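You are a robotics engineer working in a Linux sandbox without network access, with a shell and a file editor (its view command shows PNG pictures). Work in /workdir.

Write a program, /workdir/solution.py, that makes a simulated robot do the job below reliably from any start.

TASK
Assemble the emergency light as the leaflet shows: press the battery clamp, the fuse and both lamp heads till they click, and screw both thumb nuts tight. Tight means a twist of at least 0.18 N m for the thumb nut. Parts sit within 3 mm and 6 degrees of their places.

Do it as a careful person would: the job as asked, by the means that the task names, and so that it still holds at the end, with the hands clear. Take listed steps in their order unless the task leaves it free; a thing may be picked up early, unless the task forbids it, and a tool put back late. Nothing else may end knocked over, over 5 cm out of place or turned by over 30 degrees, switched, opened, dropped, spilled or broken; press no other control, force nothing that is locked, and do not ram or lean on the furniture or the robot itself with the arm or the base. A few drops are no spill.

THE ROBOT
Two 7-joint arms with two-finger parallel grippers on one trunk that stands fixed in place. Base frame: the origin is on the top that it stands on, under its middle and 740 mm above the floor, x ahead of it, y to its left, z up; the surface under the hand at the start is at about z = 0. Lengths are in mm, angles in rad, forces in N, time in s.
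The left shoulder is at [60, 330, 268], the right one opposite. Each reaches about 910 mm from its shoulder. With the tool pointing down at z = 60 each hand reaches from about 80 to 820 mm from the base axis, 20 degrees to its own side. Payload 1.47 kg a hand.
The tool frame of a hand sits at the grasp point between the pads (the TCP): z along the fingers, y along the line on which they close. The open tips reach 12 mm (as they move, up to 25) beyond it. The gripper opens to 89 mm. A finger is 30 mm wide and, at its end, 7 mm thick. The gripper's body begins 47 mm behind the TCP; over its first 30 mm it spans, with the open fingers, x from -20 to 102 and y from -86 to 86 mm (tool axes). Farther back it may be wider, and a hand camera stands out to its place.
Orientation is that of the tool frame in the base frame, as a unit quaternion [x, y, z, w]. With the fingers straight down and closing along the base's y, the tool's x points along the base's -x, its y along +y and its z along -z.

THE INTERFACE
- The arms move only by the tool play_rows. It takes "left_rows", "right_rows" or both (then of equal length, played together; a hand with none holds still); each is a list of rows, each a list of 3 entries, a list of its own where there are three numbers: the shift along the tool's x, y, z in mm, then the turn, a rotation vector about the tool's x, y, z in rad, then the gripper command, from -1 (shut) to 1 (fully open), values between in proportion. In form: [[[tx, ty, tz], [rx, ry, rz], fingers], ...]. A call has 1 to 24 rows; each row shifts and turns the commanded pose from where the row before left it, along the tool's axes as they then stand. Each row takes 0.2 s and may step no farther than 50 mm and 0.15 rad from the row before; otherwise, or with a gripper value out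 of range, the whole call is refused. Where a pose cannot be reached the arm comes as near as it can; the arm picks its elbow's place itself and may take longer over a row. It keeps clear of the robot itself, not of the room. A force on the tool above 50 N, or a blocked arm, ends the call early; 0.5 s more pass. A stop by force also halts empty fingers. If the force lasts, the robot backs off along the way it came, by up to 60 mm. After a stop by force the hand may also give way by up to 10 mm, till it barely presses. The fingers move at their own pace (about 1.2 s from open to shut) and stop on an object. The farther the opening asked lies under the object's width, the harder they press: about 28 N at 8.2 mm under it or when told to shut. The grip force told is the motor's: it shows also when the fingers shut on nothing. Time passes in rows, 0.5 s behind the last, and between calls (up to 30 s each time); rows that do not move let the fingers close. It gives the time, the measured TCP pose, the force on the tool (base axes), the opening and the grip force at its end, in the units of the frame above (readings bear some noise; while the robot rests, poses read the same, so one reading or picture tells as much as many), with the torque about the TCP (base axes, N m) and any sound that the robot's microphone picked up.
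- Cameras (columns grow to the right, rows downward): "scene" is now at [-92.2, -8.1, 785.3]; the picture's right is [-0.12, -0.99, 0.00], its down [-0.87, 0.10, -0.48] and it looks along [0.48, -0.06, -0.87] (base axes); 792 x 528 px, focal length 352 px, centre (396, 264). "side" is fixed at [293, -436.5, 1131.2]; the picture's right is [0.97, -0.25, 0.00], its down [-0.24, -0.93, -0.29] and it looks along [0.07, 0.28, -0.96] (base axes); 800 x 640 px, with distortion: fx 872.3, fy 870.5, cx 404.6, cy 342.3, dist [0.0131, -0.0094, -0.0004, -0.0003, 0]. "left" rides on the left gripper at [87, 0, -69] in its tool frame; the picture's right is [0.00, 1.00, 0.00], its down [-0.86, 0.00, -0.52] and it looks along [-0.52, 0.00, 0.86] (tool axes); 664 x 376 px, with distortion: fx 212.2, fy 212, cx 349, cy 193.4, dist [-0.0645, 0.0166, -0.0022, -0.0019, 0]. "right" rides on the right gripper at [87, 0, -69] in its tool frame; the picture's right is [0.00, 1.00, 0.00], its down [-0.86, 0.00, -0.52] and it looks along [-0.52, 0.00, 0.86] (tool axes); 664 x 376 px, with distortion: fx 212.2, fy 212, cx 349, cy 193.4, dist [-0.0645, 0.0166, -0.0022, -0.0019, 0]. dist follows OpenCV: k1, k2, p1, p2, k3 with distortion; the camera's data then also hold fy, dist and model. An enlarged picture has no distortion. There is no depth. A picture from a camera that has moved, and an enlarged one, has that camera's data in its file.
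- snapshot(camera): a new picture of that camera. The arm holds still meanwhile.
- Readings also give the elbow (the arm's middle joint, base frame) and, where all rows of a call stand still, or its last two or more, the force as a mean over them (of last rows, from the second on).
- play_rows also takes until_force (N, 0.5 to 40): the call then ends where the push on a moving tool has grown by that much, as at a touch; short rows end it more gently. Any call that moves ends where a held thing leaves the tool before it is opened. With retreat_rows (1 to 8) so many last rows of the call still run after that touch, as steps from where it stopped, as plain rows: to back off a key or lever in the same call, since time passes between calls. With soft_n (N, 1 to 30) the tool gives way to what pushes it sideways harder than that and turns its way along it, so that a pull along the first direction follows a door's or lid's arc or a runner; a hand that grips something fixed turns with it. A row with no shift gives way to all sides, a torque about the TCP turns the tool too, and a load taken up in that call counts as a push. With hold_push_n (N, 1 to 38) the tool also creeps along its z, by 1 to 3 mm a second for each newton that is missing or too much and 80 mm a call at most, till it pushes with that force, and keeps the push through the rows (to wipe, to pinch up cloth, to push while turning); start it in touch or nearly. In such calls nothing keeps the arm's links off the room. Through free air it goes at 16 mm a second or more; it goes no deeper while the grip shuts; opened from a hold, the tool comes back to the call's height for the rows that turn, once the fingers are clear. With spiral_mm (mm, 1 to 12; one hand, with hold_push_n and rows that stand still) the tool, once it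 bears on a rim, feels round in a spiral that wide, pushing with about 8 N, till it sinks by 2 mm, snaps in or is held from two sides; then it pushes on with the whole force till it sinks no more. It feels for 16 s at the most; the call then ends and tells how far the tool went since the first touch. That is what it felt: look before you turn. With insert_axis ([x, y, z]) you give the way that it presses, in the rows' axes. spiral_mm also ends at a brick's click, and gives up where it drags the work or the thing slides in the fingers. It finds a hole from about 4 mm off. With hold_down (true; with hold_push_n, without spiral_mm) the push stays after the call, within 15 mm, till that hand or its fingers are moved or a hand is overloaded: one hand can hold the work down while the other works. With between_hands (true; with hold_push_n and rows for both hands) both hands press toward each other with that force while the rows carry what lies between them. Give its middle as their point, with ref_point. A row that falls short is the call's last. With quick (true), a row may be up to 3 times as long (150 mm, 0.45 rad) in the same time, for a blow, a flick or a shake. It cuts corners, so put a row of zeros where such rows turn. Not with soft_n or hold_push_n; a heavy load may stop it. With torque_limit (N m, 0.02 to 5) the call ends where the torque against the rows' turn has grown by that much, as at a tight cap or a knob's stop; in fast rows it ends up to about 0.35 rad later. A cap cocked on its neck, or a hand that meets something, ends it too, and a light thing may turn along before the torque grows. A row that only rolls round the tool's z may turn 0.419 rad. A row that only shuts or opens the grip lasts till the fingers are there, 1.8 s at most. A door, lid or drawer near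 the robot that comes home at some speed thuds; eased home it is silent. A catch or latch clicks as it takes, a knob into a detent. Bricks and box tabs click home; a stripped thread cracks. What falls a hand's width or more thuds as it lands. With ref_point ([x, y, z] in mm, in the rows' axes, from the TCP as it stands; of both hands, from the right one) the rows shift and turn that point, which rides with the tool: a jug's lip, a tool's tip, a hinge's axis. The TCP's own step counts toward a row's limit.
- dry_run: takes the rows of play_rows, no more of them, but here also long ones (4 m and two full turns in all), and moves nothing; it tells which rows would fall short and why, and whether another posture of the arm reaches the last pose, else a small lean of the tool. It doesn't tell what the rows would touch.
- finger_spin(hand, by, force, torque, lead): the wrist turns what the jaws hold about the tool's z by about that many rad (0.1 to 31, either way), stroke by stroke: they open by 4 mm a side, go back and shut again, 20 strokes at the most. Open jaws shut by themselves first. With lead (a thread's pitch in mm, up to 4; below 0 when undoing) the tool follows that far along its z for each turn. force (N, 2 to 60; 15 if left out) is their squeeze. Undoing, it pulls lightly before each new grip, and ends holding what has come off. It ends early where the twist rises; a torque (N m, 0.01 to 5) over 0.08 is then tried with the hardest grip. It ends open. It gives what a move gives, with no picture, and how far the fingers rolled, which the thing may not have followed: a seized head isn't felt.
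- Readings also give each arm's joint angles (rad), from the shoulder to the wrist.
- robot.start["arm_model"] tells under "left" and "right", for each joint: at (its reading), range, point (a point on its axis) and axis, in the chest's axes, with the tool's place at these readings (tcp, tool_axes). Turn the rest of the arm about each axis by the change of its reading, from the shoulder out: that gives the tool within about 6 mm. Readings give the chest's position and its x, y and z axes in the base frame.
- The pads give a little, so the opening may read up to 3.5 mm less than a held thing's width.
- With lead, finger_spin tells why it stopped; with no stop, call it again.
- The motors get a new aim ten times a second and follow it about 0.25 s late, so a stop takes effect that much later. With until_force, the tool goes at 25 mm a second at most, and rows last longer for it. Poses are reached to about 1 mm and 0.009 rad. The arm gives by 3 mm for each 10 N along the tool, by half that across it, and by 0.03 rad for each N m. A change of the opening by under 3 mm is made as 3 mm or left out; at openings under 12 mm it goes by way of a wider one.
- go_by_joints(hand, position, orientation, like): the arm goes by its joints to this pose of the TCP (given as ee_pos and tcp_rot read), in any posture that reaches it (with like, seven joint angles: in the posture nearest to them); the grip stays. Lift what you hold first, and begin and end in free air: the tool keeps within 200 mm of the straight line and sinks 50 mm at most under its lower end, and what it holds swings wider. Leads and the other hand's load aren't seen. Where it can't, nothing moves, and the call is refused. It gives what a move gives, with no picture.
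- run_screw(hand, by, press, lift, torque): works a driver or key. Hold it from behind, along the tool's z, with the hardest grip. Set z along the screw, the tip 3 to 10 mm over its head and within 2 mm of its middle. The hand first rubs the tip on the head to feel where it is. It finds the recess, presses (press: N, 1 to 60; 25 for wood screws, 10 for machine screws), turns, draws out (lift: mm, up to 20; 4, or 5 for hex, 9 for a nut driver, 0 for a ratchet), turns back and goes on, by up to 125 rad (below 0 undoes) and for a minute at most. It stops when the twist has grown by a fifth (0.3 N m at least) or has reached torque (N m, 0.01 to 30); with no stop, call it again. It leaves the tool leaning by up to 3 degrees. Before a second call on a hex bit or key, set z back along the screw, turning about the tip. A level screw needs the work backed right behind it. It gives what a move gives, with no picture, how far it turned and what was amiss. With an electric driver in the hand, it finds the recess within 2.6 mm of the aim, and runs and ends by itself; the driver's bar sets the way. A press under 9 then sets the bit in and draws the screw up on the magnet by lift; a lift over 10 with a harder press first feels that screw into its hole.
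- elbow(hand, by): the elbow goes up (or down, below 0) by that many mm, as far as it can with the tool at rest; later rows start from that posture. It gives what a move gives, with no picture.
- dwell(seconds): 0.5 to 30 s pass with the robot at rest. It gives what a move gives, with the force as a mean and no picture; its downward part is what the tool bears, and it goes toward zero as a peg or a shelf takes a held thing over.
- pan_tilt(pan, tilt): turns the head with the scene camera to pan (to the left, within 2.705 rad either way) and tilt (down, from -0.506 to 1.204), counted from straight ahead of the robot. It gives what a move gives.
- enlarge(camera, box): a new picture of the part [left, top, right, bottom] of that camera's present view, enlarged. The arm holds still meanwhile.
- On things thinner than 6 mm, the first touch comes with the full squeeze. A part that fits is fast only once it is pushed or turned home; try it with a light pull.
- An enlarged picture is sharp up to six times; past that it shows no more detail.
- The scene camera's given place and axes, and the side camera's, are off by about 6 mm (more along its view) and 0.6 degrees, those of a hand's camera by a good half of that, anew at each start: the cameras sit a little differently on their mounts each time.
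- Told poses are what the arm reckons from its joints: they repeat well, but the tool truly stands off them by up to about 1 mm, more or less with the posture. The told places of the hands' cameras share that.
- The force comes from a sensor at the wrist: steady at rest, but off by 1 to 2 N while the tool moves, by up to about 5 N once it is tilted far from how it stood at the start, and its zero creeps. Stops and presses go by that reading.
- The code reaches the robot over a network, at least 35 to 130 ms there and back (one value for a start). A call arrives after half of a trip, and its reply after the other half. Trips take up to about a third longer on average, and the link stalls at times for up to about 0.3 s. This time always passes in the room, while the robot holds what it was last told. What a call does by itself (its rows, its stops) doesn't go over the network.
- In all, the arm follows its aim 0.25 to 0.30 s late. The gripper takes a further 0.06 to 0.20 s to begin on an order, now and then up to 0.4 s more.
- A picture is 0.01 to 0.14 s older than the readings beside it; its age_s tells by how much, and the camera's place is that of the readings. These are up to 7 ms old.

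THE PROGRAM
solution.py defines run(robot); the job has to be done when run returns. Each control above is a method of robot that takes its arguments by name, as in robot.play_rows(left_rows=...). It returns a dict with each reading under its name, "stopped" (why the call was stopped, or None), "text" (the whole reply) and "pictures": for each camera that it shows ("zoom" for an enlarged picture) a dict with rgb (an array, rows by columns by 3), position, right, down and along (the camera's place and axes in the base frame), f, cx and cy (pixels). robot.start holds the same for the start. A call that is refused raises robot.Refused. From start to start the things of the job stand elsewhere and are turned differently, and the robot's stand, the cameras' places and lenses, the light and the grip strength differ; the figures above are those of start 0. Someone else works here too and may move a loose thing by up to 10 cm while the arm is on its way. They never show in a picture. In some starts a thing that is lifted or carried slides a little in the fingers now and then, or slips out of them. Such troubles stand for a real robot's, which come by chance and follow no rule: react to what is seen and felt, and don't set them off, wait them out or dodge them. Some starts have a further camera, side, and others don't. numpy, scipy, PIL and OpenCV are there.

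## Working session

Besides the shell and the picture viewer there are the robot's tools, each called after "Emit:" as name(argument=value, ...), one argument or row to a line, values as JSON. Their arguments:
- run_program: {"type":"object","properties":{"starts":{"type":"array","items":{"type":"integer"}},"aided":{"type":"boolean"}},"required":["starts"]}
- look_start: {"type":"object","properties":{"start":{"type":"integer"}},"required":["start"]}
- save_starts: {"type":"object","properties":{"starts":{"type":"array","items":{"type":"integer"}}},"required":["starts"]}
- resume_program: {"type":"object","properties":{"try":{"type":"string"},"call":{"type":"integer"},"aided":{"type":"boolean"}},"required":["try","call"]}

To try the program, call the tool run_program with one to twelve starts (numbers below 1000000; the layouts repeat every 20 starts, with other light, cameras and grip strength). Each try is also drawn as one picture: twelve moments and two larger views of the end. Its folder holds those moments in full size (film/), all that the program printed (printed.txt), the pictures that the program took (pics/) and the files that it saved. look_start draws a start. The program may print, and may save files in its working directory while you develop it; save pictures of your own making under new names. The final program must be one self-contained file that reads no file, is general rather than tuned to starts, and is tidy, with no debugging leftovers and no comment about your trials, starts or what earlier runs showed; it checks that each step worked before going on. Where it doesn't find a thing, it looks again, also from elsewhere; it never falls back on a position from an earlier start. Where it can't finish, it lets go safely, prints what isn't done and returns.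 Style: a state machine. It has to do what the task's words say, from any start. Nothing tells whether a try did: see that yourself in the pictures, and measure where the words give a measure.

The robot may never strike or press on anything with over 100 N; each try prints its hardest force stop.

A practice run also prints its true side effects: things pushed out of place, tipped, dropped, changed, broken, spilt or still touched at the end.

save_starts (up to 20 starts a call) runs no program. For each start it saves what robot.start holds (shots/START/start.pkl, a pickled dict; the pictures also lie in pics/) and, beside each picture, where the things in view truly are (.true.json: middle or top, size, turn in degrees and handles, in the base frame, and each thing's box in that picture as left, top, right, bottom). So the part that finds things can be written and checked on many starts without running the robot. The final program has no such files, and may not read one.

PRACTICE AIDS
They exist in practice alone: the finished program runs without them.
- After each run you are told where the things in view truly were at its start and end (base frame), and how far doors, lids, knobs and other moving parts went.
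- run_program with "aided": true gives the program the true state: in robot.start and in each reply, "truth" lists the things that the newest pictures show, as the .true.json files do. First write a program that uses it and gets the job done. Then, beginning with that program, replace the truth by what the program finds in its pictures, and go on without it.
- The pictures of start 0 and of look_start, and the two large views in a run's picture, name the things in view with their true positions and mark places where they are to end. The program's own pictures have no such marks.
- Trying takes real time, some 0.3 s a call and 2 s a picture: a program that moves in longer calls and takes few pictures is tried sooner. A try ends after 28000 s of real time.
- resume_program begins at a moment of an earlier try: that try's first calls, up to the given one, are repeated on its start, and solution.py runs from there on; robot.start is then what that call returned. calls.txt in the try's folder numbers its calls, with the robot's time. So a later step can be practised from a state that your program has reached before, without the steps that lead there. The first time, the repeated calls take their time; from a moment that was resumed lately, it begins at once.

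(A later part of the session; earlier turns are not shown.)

Emit:
run_program(
  starts=[1000,1001,1003,1004,1007,1010,1012,1014,1015,1016,1017,1019],
)

```text
start 1000: the program ran to its end; ended at 1082 s after 582 calls; force stops 0; side effects: none; picture: runs/019_start1000/film.png
truly, at the start (base frame, mm): emergency light housing middle [453.0, 46.0, 37.0], turned -90.0 degrees; backup battery middle [317.0, -317.0, 26.0], turned -95.0 degrees; charger board middle [324.0, -227.0, 18.0], turned -95.0 degrees; test plunger middle [389.0, -393.0, 29.0], turned -95.0 degrees; light cover middle [348.0, 282.0, 18.0], turned 1.0 degrees; battery clamp middle [310.0, -393.0, 20.0], turned -95.0 degrees; blade fuse middle [238.0, -355.0, 14.0], turned -95.0 degrees; thumb nut middle [251.0, -211.0, 11.0], turned -95.0 degrees; lamp head middle [403.0, -228.0, 33.0], turned -95.0 degrees; thumb nut middle [245.0, -280.0, 11.0], turned -95.0 degrees; lamp head middle [395.0, -313.0, 33.0], turned -95.0 degrees; emergency light leaflet middle [585.0, -344.0, 133.0], turned -90.0 degrees; light parts tray middle [323.0, -302.0, 10.0], turned -95.0 degrees
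truly, at the end (base frame, mm): emergency light housing middle [453.0, 46.0, 37.0], turned -90.0 degrees; backup battery middle [453.0, 86.0, 28.0], turned -90.0 degrees; charger board middle [453.0, 4.0, 26.0], turned -90.0 degrees; test plunger middle [453.0, 45.0, 42.0], turned -96.0 degrees; light cover middle [453.0, 46.0, 42.0], turned 90.0 degrees; battery clamp middle [453.0, 86.0, 38.0], turned -90.0 degrees; blade fuse middle [437.0, 4.0, 28.0], turned -91.0 degrees; thumb nut middle [453.0, 128.0, 66.0], turned 167.0 degrees; lamp head middle [454.0, 174.0, 54.0], turned -96.0 degrees; thumb nut middle [452.0, -36.0, 66.0], turned 76.0 degrees; lamp head middle [452.0, -82.0, 54.0], turned -96.0 degrees; light parts tray middle [323.0, -302.0, 10.0], turned -95.0 degrees; emergency light leaflet middle [585.0, -344.0, 133.0], turned -90.0 degrees
Trouble in carry: stopped in row 8 (right hand): the held thing left the tool; the commanded pose is now the measured one
The battery is in place.
The battery clamp is in place.
The charger board is in place.
The fuse is in place.
The test plunger is in place.
The cover is in place.
The thumb nut is in place.
The thumb nut is in place.
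The lamp head is in place.
The lamp head is in place.
The emergency light is assembled.

start 1001: the program ran to its end; ended at 1010 s after 556 calls; force stops 0; side effects: none; picture: runs/019_start1001/film.png
truly, at the start (base frame, mm): emergency light housing middle [496.0, 25.0, 37.0], turned -89.0 degrees; backup battery middle [362.0, -310.0, 26.0], turned -98.0 degrees; charger board middle [374.0, -221.0, 18.0], turned -98.0 degrees; test plunger middle [429.0, -390.0, 29.0], turned -98.0 degrees; light cover middle [383.0, 265.0, 18.0], turned -5.0 degrees; battery clamp middle [351.0, -387.0, 20.0], turned -98.0 degrees; blade fuse middle [281.0, -345.0, 14.0], turned -98.0 degrees; thumb nut middle [301.0, -201.0, 11.0], turned -98.0 degrees; lamp head middle [452.0, -227.0, 33.0], turned -98.0 degrees; thumb nut middle [291.0, -270.0, 11.0], turned -98.0 degrees; lamp head middle [440.0, -311.0, 33.0], turned -98.0 degrees; light parts tray middle [369.0, -296.0, 10.0], turned -98.0 degrees; emergency light leaflet middle [630.0, -374.0, 133.0], turned -91.0 degrees
truly, at the end (base frame, mm): emergency light housing middle [496.0, 25.0, 37.0], turned -89.0 degrees; backup battery middle [495.0, 65.0, 28.0], turned -89.0 degrees; charger board middle [496.0, -15.0, 26.0], turned -89.0 degrees; test plunger middle [495.0, 25.0, 42.0], turned -99.0 degrees; light cover middle [496.0, 25.0, 42.0], turned 91.0 degrees; battery clamp middle [495.0, 65.0, 38.0], turned -89.0 degrees; blade fuse middle [480.0, -16.0, 28.0], turned -89.0 degrees; thumb nut middle [495.0, 107.0, 66.0], turned -117.0 degrees; lamp head middle [494.0, 153.0, 54.0], turned -97.0 degrees; thumb nut middle [497.0, -57.0, 66.0], turned -118.0 degrees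; lamp head middle [497.0, -103.0, 54.0], turned -97.0 degrees; light parts tray middle [369.0, -296.0, 10.0], turned -98.0 degrees; emergency light leaflet middle [630.0, -374.0, 133.0], turned -91.0 degrees
The battery is in place.
The battery clamp is in place.
The charger board is in place.
The fuse is in place.
The test plunger is in place.
The cover is in place.
The thumb nut is in place.
The thumb nut is in place.
The lamp head is in place.
The lamp head is in place.
The emergency light is assembled.

start 1003: the program ran to its end; ended at 1134 s after 613 calls; force stops 0; side effects: none; picture: runs/019_start1003/film.png
truly, at the start (base frame, mm): emergency light housing middle [498.0, 77.0, 37.0], turned -96.0 degrees; backup battery middle [361.0, -259.0, 26.0], turned -96.0 degrees; charger board middle [371.0, -169.0, 18.0], turned -96.0 degrees; test plunger middle [430.0, -337.0, 29.0], turned -96.0 degrees; light cover middle [400.0, 349.0, 18.0], turned 6.0 degrees; battery clamp middle [352.0, -335.0, 20.0], turned -96.0 degrees; blade fuse middle [281.0, -295.0, 14.0], turned -96.0 degrees; thumb nut middle [297.0, -151.0, 11.0], turned -96.0 degrees; lamp head middle [449.0, -173.0, 33.0], turned -96.0 degrees; thumb nut middle [289.0, -221.0, 11.0], turned -96.0 degrees; lamp head middle [439.0, -258.0, 33.0], turned -96.0 degrees; light parts tray middle [367.0, -245.0, 10.0], turned -96.0 degrees; emergency light leaflet middle [623.0, -314.0, 133.0], turned -91.0 degrees
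truly, at the end (base frame, mm): emergency light housing middle [498.0, 77.0, 37.0], turned -96.0 degrees; backup battery middle [502.0, 117.0, 28.0], turned -96.0 degrees; charger board middle [493.0, 36.0, 26.0], turned -96.0 degrees; test plunger middle [498.0, 77.0, 42.0], turned -114.0 degrees; light cover middle [497.0, 77.0, 42.0], turned 84.0 degrees; battery clamp middle [502.0, 117.0, 38.0], turned -96.0 degrees; blade fuse middle [478.0, 37.0, 28.0], turned 84.0 degrees; thumb nut middle [506.0, 159.0, 66.0], turned -122.0 degrees; lamp head middle [511.0, 204.0, 54.0], turned -103.0 degrees; thumb nut middle [489.0, -5.0, 66.0], turned -126.0 degrees; lamp head middle [484.0, -50.0, 54.0], turned -107.0 degrees; light parts tray middle [367.0, -245.0, 10.0], turned -96.0 degrees; emergency light leaflet middle [623.0, -314.0, 133.0], turned -91.0 degrees
Trouble in carry: stopped in row 6 (right hand): the held thing left the tool; the commanded pose is now the measured one
The battery is in place.
The battery clamp is in place.
The charger board is in place.
Trouble in carry: stopped in row 7 (right hand): the held thing left the tool; the commanded pose is now the measured one
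The fuse is in place.
The test plunger is in place.
The cover is in place.
The thumb nut is in place.
The thumb nut is in place.
The lamp head is in place.
The lamp head is in place.
The emergency light is assembled.

start 1004: the program ran to its end; ended at 1017 s after 559 calls; force stops 0; side effects: none; picture: runs/019_start1004/film.png
truly, at the start (base frame, mm): emergency light housing middle [506.0, 73.0, 37.0], turned -96.0 degrees; backup battery middle [365.0, -270.0, 26.0], turned -97.0 degrees; charger board middle [377.0, -180.0, 18.0], turned -97.0 degrees; test plunger middle [434.0, -349.0, 29.0], turned -97.0 degrees; light cover middle [387.0, 333.0, 18.0], turned 11.0 degrees; battery clamp middle [355.0, -346.0, 20.0], turned -97.0 degrees; blade fuse middle [285.0, -305.0, 14.0], turned -97.0 degrees; thumb nut middle [304.0, -161.0, 11.0], turned -97.0 degrees; lamp head middle [455.0, -185.0, 33.0], turned -97.0 degrees; thumb nut middle [295.0, -230.0, 11.0], turned -97.0 degrees; lamp head middle [444.0, -270.0, 33.0], turned -97.0 degrees; light parts tray middle [372.0, -256.0, 10.0], turned -97.0 degrees; emergency light leaflet middle [634.0, -330.0, 133.0], turned -90.0 degrees
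truly, at the end (base frame, mm): emergency light housing middle [505.0, 73.0, 37.0], turned -96.0 degrees; backup battery middle [509.0, 113.0, 28.0], turned -96.0 degrees; charger board middle [501.0, 32.0, 26.0], turned -96.0 degrees; test plunger middle [505.0, 73.0, 42.0], turned -104.0 degrees; light cover middle [505.0, 74.0, 42.0], turned 84.0 degrees; battery clamp middle [509.0, 113.0, 38.0], turned -96.0 degrees; blade fuse middle [485.0, 34.0, 28.0], turned 84.0 degrees; thumb nut middle [514.0, 155.0, 66.0], turned -119.0 degrees; lamp head middle [518.0, 200.0, 54.0], turned -104.0 degrees; thumb nut middle [497.0, -8.0, 66.0], turned -125.0 degrees; lamp head middle [492.0, -54.0, 54.0], turned -104.0 degrees; light parts tray middle [372.0, -256.0, 10.0], turned -97.0 degrees; emergency light leaflet middle [634.0, -330.0, 133.0], turned -90.0 degrees
The battery is in place.
The battery clamp is in place.
The charger board is in place.
The fuse is in place.
The test plunger is in place.
The cover is in place.
The thumb nut is in place.
The thumb nut is in place.
The lamp head is in place.
The lamp head is in place.
The emergency light is assembled.

start 1007: the program ran to its end; ended at 1035 s after 552 calls; force stops 0; side effects: none; picture: runs/019_start1007/film.png
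truly, at the start (base frame, mm): emergency light housing middle [491.0, -13.0, 37.0], turned -98.0 degrees; backup battery middle [363.0, -350.0, 26.0], turned -92.0 degrees; charger board middle [367.0, -260.0, 18.0], turned -92.0 degrees; test plunger middle [438.0, -424.0, 29.0], turned -92.0 degrees; light cover middle [385.0, 253.0, 18.0], turned -16.0 degrees; battery clamp middle [360.0, -427.0, 20.0], turned -92.0 degrees; blade fuse middle [286.0, -392.0, 14.0], turned -92.0 degrees; thumb nut middle [292.0, -247.0, 11.0], turned -92.0 degrees; lamp head middle [445.0, -259.0, 33.0], turned -92.0 degrees; thumb nut middle [289.0, -317.0, 11.0], turned -92.0 degrees; lamp head middle [441.0, -344.0, 33.0], turned -92.0 degrees; light parts tray middle [368.0, -336.0, 10.0], turned -92.0 degrees; emergency light leaflet middle [611.0, -447.0, 133.0], turned -91.0 degrees
truly, at the end (base frame, mm): emergency light housing middle [489.0, -14.0, 37.0], turned -98.0 degrees; backup battery middle [494.0, 25.0, 28.0], turned -98.0 degrees; charger board middle [483.0, -55.0, 26.0], turned -98.0 degrees; test plunger middle [489.0, -14.0, 42.0], turned -102.0 degrees; light cover middle [489.0, -15.0, 42.0], turned 82.0 degrees; battery clamp middle [494.0, 26.0, 38.0], turned -98.0 degrees; blade fuse middle [467.0, -53.0, 28.0], turned -98.0 degrees; thumb nut middle [501.0, 67.0, 66.0], turned -110.0 degrees; lamp head middle [507.0, 113.0, 54.0], turned -103.0 degrees; thumb nut middle [477.0, -95.0, 66.0], turned -113.0 degrees; lamp head middle [470.0, -141.0, 54.0], turned -101.0 degrees; light parts tray middle [368.0, -336.0, 10.0], turned -92.0 degrees; emergency light leaflet middle [611.0, -447.0, 133.0], turned -91.0 degrees
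The battery is in place.
The battery clamp is in place.
The charger board is in place.
The fuse is in place.
The test plunger is in place.
The cover is in place.
The thumb nut is in place.
The thumb nut is in place.
The lamp head is in place.
The lamp head is in place.
The emergency light is assembled.

start 1010: the program ran to its end; ended at 1139 s after 635 calls; force stops 0; side effects: none; picture: runs/019_start1010/film.png
truly, at the start (base frame, mm): emergency light housing middle [504.0, 30.0, 37.0], turned -96.0 degrees; backup battery middle [385.0, -305.0, 26.0], turned -90.0 degrees; charger board middle [385.0, -215.0, 18.0], turned -90.0 degrees; test plunger middle [463.0, -375.0, 29.0], turned -90.0 degrees; light cover middle [410.0, 280.0, 18.0], turned -7.0 degrees; battery clamp middle [385.0, -382.0, 20.0], turned -90.0 degrees; blade fuse middle [310.0, -350.0, 14.0], turned -90.0 degrees; thumb nut middle [310.0, -205.0, 11.0], turned -90.0 degrees; lamp head middle [463.0, -210.0, 33.0], turned -90.0 degrees; thumb nut middle [310.0, -275.0, 11.0], turned -90.0 degrees; lamp head middle [463.0, -295.0, 33.0], turned -90.0 degrees; light parts tray middle [390.0, -290.0, 10.0], turned -90.0 degrees; emergency light leaflet middle [631.0, -389.0, 133.0], turned -90.0 degrees
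truly, at the end (base frame, mm): emergency light housing middle [504.0, 30.0, 37.0], turned -96.0 degrees; backup battery middle [508.0, 70.0, 28.0], turned -96.0 degrees; charger board middle [499.0, -11.0, 26.0], turned -96.0 degrees; test plunger middle [503.0, 30.0, 42.0], turned -97.0 degrees; light cover middle [504.0, 31.0, 42.0], turned 84.0 degrees; battery clamp middle [508.0, 70.0, 38.0], turned -96.0 degrees; blade fuse middle [483.0, -9.0, 28.0], turned -96.0 degrees; thumb nut middle [512.0, 112.0, 66.0], turned -103.0 degrees; lamp head middle [517.0, 158.0, 54.0], turned -97.0 degrees; thumb nut middle [495.0, -51.0, 66.0], turned -108.0 degrees; lamp head middle [490.0, -97.0, 54.0], turned -91.0 degrees; light parts tray middle [390.0, -290.0, 10.0], turned -90.0 degrees; emergency light leaflet middle [631.0, -389.0, 133.0], turned -90.0 degrees
The battery is in place.
The battery clamp is in place.
Trouble in carry: stopped in row 6 (right hand): the held thing left the tool; the commanded pose is now the measured one
The charger board is in place.
The fuse is in place.
The test plunger is in place.
The cover is in place.
The thumb nut is in place.
The thumb nut is in place.
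The lamp head is in place.
The lamp head is in place.
The emergency light is assembled.

start 1012: the program ran to its end; ended at 979 s after 548 calls; force stops 0; side effects: none; picture: runs/019_start1012/film.png
truly, at the start (base frame, mm): emergency light housing middle [455.0, 43.0, 37.0], turned -78.0 degrees; backup battery middle [316.0, -303.0, 26.0], turned -92.0 degrees; charger board middle [320.0, -213.0, 18.0], turned -92.0 degrees; test plunger middle [391.0, -377.0, 29.0], turned -92.0 degrees; light cover middle [341.0, 296.0, 18.0], turned 10.0 degrees; battery clamp middle [313.0, -380.0, 20.0], turned -92.0 degrees; blade fuse middle [240.0, -345.0, 14.0], turned -92.0 degrees; thumb nut middle [246.0, -200.0, 11.0], turned -92.0 degrees; lamp head middle [399.0, -212.0, 33.0], turned -92.0 degrees; thumb nut middle [243.0, -270.0, 11.0], turned -92.0 degrees; lamp head middle [395.0, -297.0, 33.0], turned -92.0 degrees; emergency light leaflet middle [581.0, -366.0, 133.0], turned -89.0 degrees; light parts tray middle [322.0, -289.0, 10.0], turned -92.0 degrees
truly, at the end (base frame, mm): emergency light housing middle [454.0, 43.0, 37.0], turned -78.0 degrees; backup battery middle [446.0, 81.0, 28.0], turned -78.0 degrees; charger board middle [463.0, 2.0, 26.0], turned -79.0 degrees; test plunger middle [454.0, 43.0, 42.0], turned -80.0 degrees; light cover middle [454.0, 43.0, 42.0], turned 102.0 degrees; battery clamp middle [446.0, 82.0, 38.0], turned -78.0 degrees; blade fuse middle [447.0, -1.0, 28.0], turned -78.0 degrees; thumb nut middle [438.0, 123.0, 66.0], turned 174.0 degrees; lamp head middle [429.0, 168.0, 54.0], turned -81.0 degrees; thumb nut middle [471.0, -38.0, 66.0], turned 88.0 degrees; lamp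 head middle [480.0, -83.0, 54.0], turned -81.0 degrees; light parts tray middle [322.0, -289.0, 10.0], turned -92.0 degrees; emergency light leaflet middle [581.0, -366.0, 133.0], turned -89.0 degrees
The battery is in place.
The battery clamp is in place.
The charger board is in place.
The fuse is in place.
The test plunger is in place.
The cover is in place.
The thumb nut is in place.
The thumb nut is in place.
The lamp head is in place.
The lamp head is in place.
The emergency light is assembled.

start 1014: the program ran to its end; ended at 980 s after 559 calls; force stops 0; side effects: none; picture: runs/019_start1014/film.png
truly, at the start (base frame, mm): emergency light housing middle [505.0, 81.0, 37.0], turned -103.0 degrees; backup battery middle [362.0, -263.0, 26.0], turned -84.0 degrees; charger board middle [353.0, -173.0, 18.0], turned -84.0 degrees; test plunger middle [447.0, -324.0, 29.0], turned -84.0 degrees; light cover middle [392.0, 327.0, 18.0], turned -3.0 degrees; battery clamp middle [370.0, -339.0, 20.0], turned -84.0 degrees; blade fuse middle [292.0, -316.0, 14.0], turned -84.0 degrees; thumb nut middle [277.0, -171.0, 11.0], turned -84.0 degrees; lamp head middle [430.0, -160.0, 33.0], turned -84.0 degrees; thumb nut middle [285.0, -241.0, 11.0], turned -84.0 degrees; lamp head middle [439.0, -245.0, 33.0], turned -84.0 degrees; light parts tray middle [366.0, -247.0, 10.0], turned -84.0 degrees; emergency light leaflet middle [621.0, -321.0, 133.0], turned -88.0 degrees
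truly, at the end (base frame, mm): emergency light housing middle [505.0, 80.0, 37.0], turned -103.0 degrees; backup battery middle [514.0, 119.0, 28.0], turned -102.0 degrees; charger board middle [496.0, 40.0, 26.0], turned -103.0 degrees; test plunger middle [505.0, 80.0, 42.0], turned -84.0 degrees; light cover middle [505.0, 80.0, 42.0], turned 77.0 degrees; battery clamp middle [514.0, 120.0, 38.0], turned -103.0 degrees; blade fuse middle [481.0, 44.0, 28.0], turned -104.0 degrees; thumb nut middle [523.0, 161.0, 66.0], turned -105.0 degrees; lamp head middle [533.0, 205.0, 54.0], turned -96.0 degrees; thumb nut middle [487.0, 0.0, 66.0], turned -115.0 degrees; lamp head middle [477.0, -44.0, 54.0], turned -96.0 degrees; light parts tray middle [366.0, -247.0, 10.0], turned -84.0 degrees; emergency light leaflet middle [621.0, -321.0, 133.0], turned -88.0 degrees
The battery is in place.
The battery clamp is in place.
The charger board is in place.
The fuse is in place.
The test plunger is in place.
The cover is in place.
The thumb nut is in place.
The thumb nut is in place.
The lamp head is in place.
The lamp head is in place.
The emergency light is assembled.

start 1015: the program ran to its end; ended at 1012 s after 551 calls; force stops 0; side effects: none; picture: runs/019_start1015/film.png
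truly, at the start (base frame, mm): emergency light housing middle [491.0, -15.0, 37.0], turned -94.0 degrees; backup battery middle [365.0, -367.0, 26.0], turned -84.0 degrees; charger board middle [356.0, -278.0, 18.0], turned -84.0 degrees; test plunger middle [450.0, -429.0, 29.0], turned -84.0 degrees; light cover middle [400.0, 225.0, 18.0], turned 4.0 degrees; battery clamp middle [373.0, -444.0, 20.0], turned -84.0 degrees; blade fuse middle [295.0, -420.0, 14.0], turned -84.0 degrees; thumb nut middle [281.0, -275.0, 11.0], turned -84.0 degrees; lamp head middle [434.0, -265.0, 33.0], turned -84.0 degrees; thumb nut middle [288.0, -345.0, 11.0], turned -84.0 degrees; lamp head middle [442.0, -350.0, 33.0], turned -84.0 degrees; light parts tray middle [369.0, -352.0, 10.0], turned -84.0 degrees; emergency light leaflet middle [622.0, -420.0, 133.0], turned -90.0 degrees
truly, at the end (base frame, mm): emergency light housing middle [491.0, -16.0, 37.0], turned -94.0 degrees; backup battery middle [494.0, 24.0, 28.0], turned -94.0 degrees; charger board middle [488.0, -57.0, 26.0], turned -94.0 degrees; test plunger middle [491.0, -16.0, 42.0], turned -87.0 degrees; light cover middle [490.0, -16.0, 42.0], turned 86.0 degrees; battery clamp middle [494.0, 24.0, 38.0], turned -94.0 degrees; blade fuse middle [472.0, -56.0, 28.0], turned -94.0 degrees; thumb nut middle [497.0, 66.0, 66.0], turned 79.0 degrees; lamp head middle [500.0, 112.0, 54.0], turned -88.0 degrees; thumb nut middle [485.0, -98.0, 66.0], turned -121.0 degrees; lamp head middle [481.0, -143.0, 54.0], turned -88.0 degrees; light parts tray middle [369.0, -352.0, 10.0], turned -84.0 degrees; emergency light leaflet middle [622.0, -420.0, 133.0], turned -90.0 degrees
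The battery is in place.
The battery clamp is in place.
The charger board is in place.
The fuse is in place.
The test plunger is in place.
The cover is in place.
The thumb nut is in place.
The thumb nut is in place.
The lamp head is in place.
The lamp head is in place.
The emergency light is assembled.

start 1016: the program ran to its end; ended at 984 s after 547 calls; force stops 0; side effects: none; picture: runs/019_start1016/film.png
truly, at the start (base frame, mm): emergency light housing middle [448.0, 42.0, 37.0], turned -87.0 degrees; backup battery middle [313.0, -310.0, 26.0], turned -90.0 degrees; charger board middle [313.0, -220.0, 18.0], turned -90.0 degrees; test plunger middle [392.0, -380.0, 29.0], turned -90.0 degrees; light cover middle [351.0, 277.0, 18.0], turned 0.0 degrees; battery clamp middle [314.0, -387.0, 20.0], turned -90.0 degrees; blade fuse middle [238.0, -356.0, 14.0], turned -90.0 degrees; thumb nut middle [237.0, -211.0, 11.0], turned -90.0 degrees; lamp head middle [391.0, -215.0, 33.0], turned -90.0 degrees; thumb nut middle [238.0, -281.0, 11.0], turned -90.0 degrees; lamp head middle [391.0, -300.0, 33.0], turned -90.0 degrees; emergency light leaflet middle [563.0, -367.0, 133.0], turned -90.0 degrees; light parts tray middle [318.0, -295.0, 10.0], turned -90.0 degrees
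truly, at the end (base frame, mm): emergency light housing middle [446.0, 41.0, 37.0], turned -87.0 degrees; backup battery middle [444.0, 81.0, 28.0], turned -87.0 degrees; charger board middle [449.0, 0.0, 26.0], turned -87.0 degrees; test plunger middle [446.0, 41.0, 42.0], turned -87.0 degrees; light cover middle [446.0, 41.0, 42.0], turned 93.0 degrees; battery clamp middle [444.0, 81.0, 38.0], turned -87.0 degrees; blade fuse middle [433.0, -1.0, 28.0], turned 93.0 degrees; thumb nut middle [441.0, 123.0, 66.0], turned 175.0 degrees; lamp head middle [439.0, 169.0, 54.0], turned -86.0 degrees; thumb nut middle [450.0, -41.0, 66.0], turned 71.0 degrees; lamp head middle [453.0, -87.0, 54.0], turned -86.0 degrees; light parts tray middle [318.0, -295.0, 10.0], turned -90.0 degrees; emergency light leaflet middle [563.0, -367.0, 133.0], turned -90.0 degrees
The battery is in place.
The battery clamp is in place.
The charger board is in place.
The fuse is in place.
The test plunger is in place.
The cover is in place.
The thumb nut is in place.
The thumb nut is in place.
The lamp head is in place.
The lamp head is in place.
The emergency light is assembled.

start 1017: the program ran to its end; ended at 1016 s after 559 calls; force stops 0; side effects: none; picture: runs/019_start1017/film.png
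truly, at the start (base frame, mm): emergency light housing middle [499.0, 85.0, 37.0], turned -89.0 degrees; backup battery middle [362.0, -255.0, 26.0], turned -90.0 degrees; charger board middle [363.0, -165.0, 18.0], turned -90.0 degrees; test plunger middle [440.0, -325.0, 29.0], turned -90.0 degrees; light cover middle [408.0, 349.0, 18.0], turned -3.0 degrees; battery clamp middle [362.0, -332.0, 20.0], turned -90.0 degrees; blade fuse middle [287.0, -299.0, 14.0], turned -90.0 degrees; thumb nut middle [288.0, -154.0, 11.0], turned -90.0 degrees; lamp head middle [441.0, -160.0, 33.0], turned -90.0 degrees; thumb nut middle [287.0, -224.0, 11.0], turned -90.0 degrees; lamp head middle [440.0, -245.0, 33.0], turned -90.0 degrees; emergency light leaflet middle [625.0, -306.0, 133.0], turned -90.0 degrees; light parts tray middle [367.0, -240.0, 10.0], turned -90.0 degrees
truly, at the end (base frame, mm): emergency light housing middle [499.0, 85.0, 37.0], turned -89.0 degrees; backup battery middle [498.0, 125.0, 28.0], turned -89.0 degrees; charger board middle [500.0, 44.0, 26.0], turned -89.0 degrees; test plunger middle [499.0, 85.0, 42.0], turned -90.0 degrees; light cover middle [498.0, 85.0, 42.0], turned 91.0 degrees; battery clamp middle [498.0, 125.0, 38.0], turned -89.0 degrees; blade fuse middle [484.0, 44.0, 28.0], turned -90.0 degrees; thumb nut middle [498.0, 167.0, 66.0], turned -104.0 degrees; lamp head middle [497.0, 213.0, 54.0], turned -90.0 degrees; thumb nut middle [500.0, 3.0, 66.0], turned -101.0 degrees; lamp head middle [500.0, -43.0, 54.0], turned -90.0 degrees; light parts tray middle [367.0, -240.0, 10.0], turned -90.0 degrees; emergency light leaflet middle [625.0, -306.0, 133.0], turned -90.0 degrees
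The battery is in place.
The battery clamp is in place.
The charger board is in place.
The fuse is in place.
The test plunger is in place.
The cover is in place.
The thumb nut is in place.
The thumb nut is in place.
The lamp head is in place.
The lamp head is in place.
The emergency light is assembled.

start 1019: the program ran to its end; ended at 992 s after 554 calls; force stops 0; side effects: none; picture: runs/019_start1019/film.png
truly, at the start (base frame, mm): emergency light housing middle [481.0, 95.0, 37.0], turned -97.0 degrees; backup battery middle [382.0, -264.0, 26.0], turned -90.0 degrees; charger board middle [381.0, -174.0, 18.0], turned -90.0 degrees; test plunger middle [461.0, -333.0, 29.0], turned -90.0 degrees; light cover middle [400.0, 353.0, 18.0], turned 6.0 degrees; battery clamp middle [383.0, -341.0, 20.0], turned -90.0 degrees; blade fuse middle [307.0, -309.0, 14.0], turned -90.0 degrees; thumb nut middle [306.0, -164.0, 11.0], turned -90.0 degrees; lamp head middle [459.0, -168.0, 33.0], turned -90.0 degrees; thumb nut middle [307.0, -234.0, 11.0], turned -90.0 degrees; lamp head middle [460.0, -253.0, 33.0], turned -90.0 degrees; light parts tray middle [387.0, -249.0, 10.0], turned -90.0 degrees; emergency light leaflet middle [629.0, -299.0, 133.0], turned -89.0 degrees
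truly, at the end (base frame, mm): emergency light housing middle [480.0, 95.0, 37.0], turned -97.0 degrees; backup battery middle [485.0, 134.0, 28.0], turned -97.0 degrees; charger board middle [475.0, 54.0, 26.0], turned -97.0 degrees; test plunger middle [480.0, 95.0, 42.0], turned -96.0 degrees; light cover middle [479.0, 95.0, 42.0], turned 83.0 degrees; battery clamp middle [485.0, 135.0, 38.0], turned -97.0 degrees; blade fuse middle [459.0, 56.0, 28.0], turned -96.0 degrees; thumb nut middle [490.0, 176.0, 66.0], turned -111.0 degrees; lamp head middle [496.0, 222.0, 54.0], turned -97.0 degrees; thumb nut middle [470.0, 14.0, 66.0], turned -116.0 degrees; lamp head middle [464.0, -32.0, 54.0], turned -96.0 degrees; light parts tray middle [387.0, -249.0, 10.0], turned -89.0 degrees; emergency light leaflet middle [629.0, -299.0, 133.0], turned -89.0 degrees
The battery is in place.
The battery clamp is in place.
The charger board is in place.
The fuse is in place.
The test plunger is in place.
The cover is in place.
The thumb nut is in place.
The thumb nut is in place.
The lamp head is in place.
The lamp head is in place.
The emergency light is assembled.
```

```bash
cd /workdir && ls runs/019_start1003 && grep -m3 -n -i "finger_spin" runs/019_start1003/calls.txt | cut -c1-260; for d in runs/019_*; do echo "$d snaps $(grep -c -i 'snap\b\|click' $d/calls.txt) twist $(grep -c 'twist' $d/calls.txt) thud $(grep -c -i 'thud' $d/calls.txt) crack $(grep -c -i 'crack' $d/calls.txt)"; done
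```

```text
calls.txt
film
film.png
pics
printed.txt
solution.py
445:445 688.3 s finger_spin
447:447 752.2 s finger_spin
449:449 778.5 s finger_spin
runs/019_start1000 snaps 0 twist 0 thud 0 crack 0
runs/019_start1001 snaps 0 twist 0 thud 0 crack 0
runs/019_start1003 snaps 0 twist 0 thud 0 crack 0
runs/019_start1004 snaps 0 twist 0 thud 0 crack 0
runs/019_start1007 snaps 0 twist 0 thud 0 crack 0
runs/019_start1010 snaps 0 twist 0 thud 0 crack 0
runs/019_start1012 snaps 0 twist 0 thud 0 crack 0
runs/019_start1014 snaps 0 twist 0 thud 0 crack 0
runs/019_start1015 snaps 0 twist 0 thud 0 crack 0
runs/019_start1016 snaps 0 twist 0 thud 0 crack 0
runs/019_start1017 snaps 0 twist 0 thud 0 crack 0
runs/019_start1019 snaps 0 twist 0 thud 0 crack 0
```

View /workdir/runs/019_start1003/film.png

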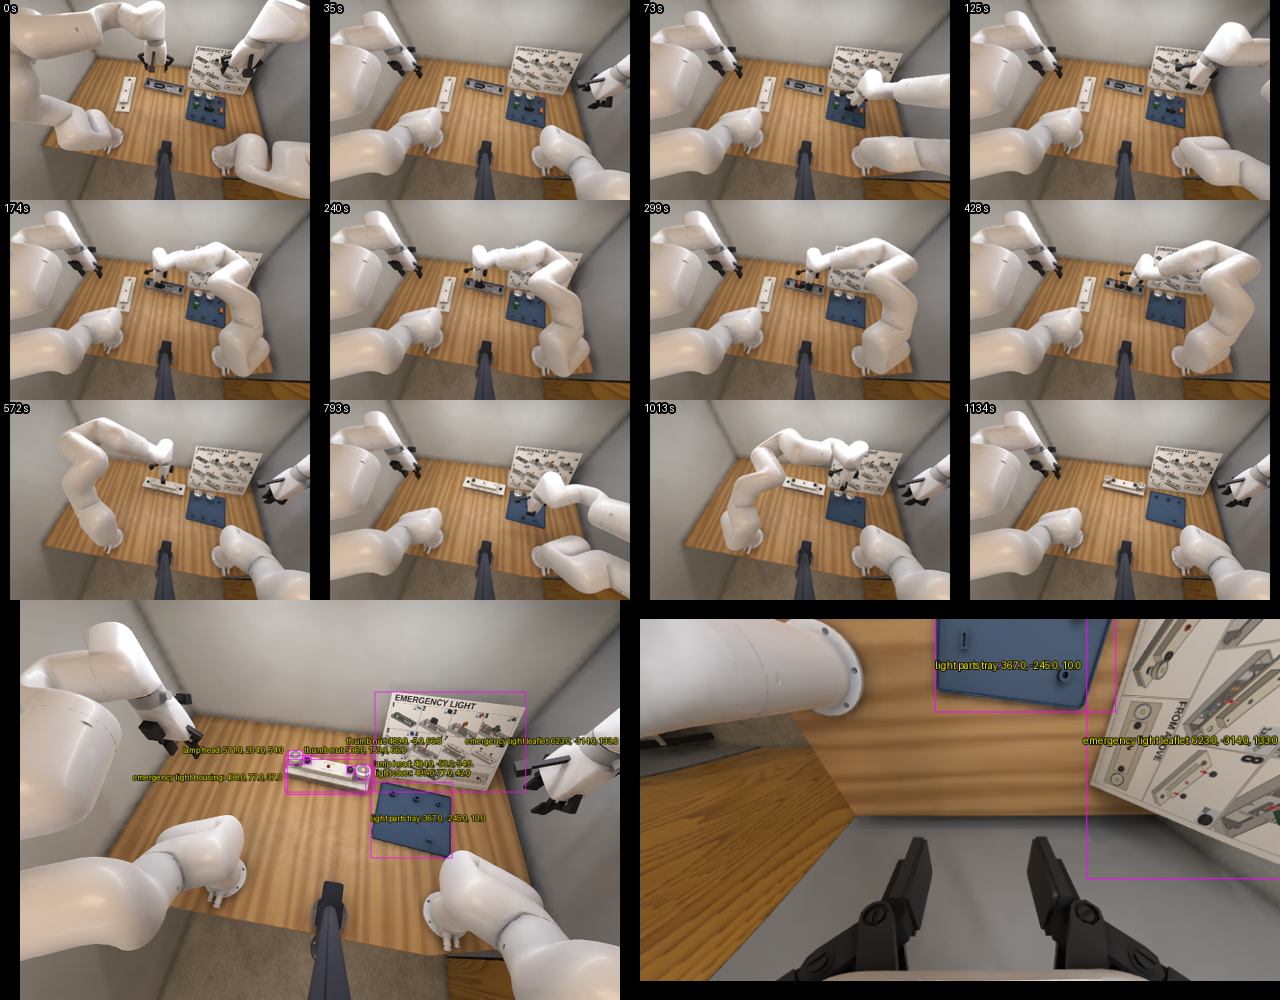

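```bash
cd /workdir && md5sum solution.py final_v1.py && wc -l solution.py && grep -nE "open\(|pickle|truth|imwrite|\.save\(|np\.load|start [0-9]" solution.py | head; ls runs | tail -15
```

```text
d39797048c33b041a18de857b2d35473  solution.py
d39797048c33b041a18de857b2d35473  final_v1.py
1873 solution.py
018_start53
018_start56
018_start58
019_start1000
019_start1001
019_start1003
019_start1004
019_start1007
019_start1010
019_start1012
019_start1014
019_start1015
019_start1016
019_start1017
019_start1019
```

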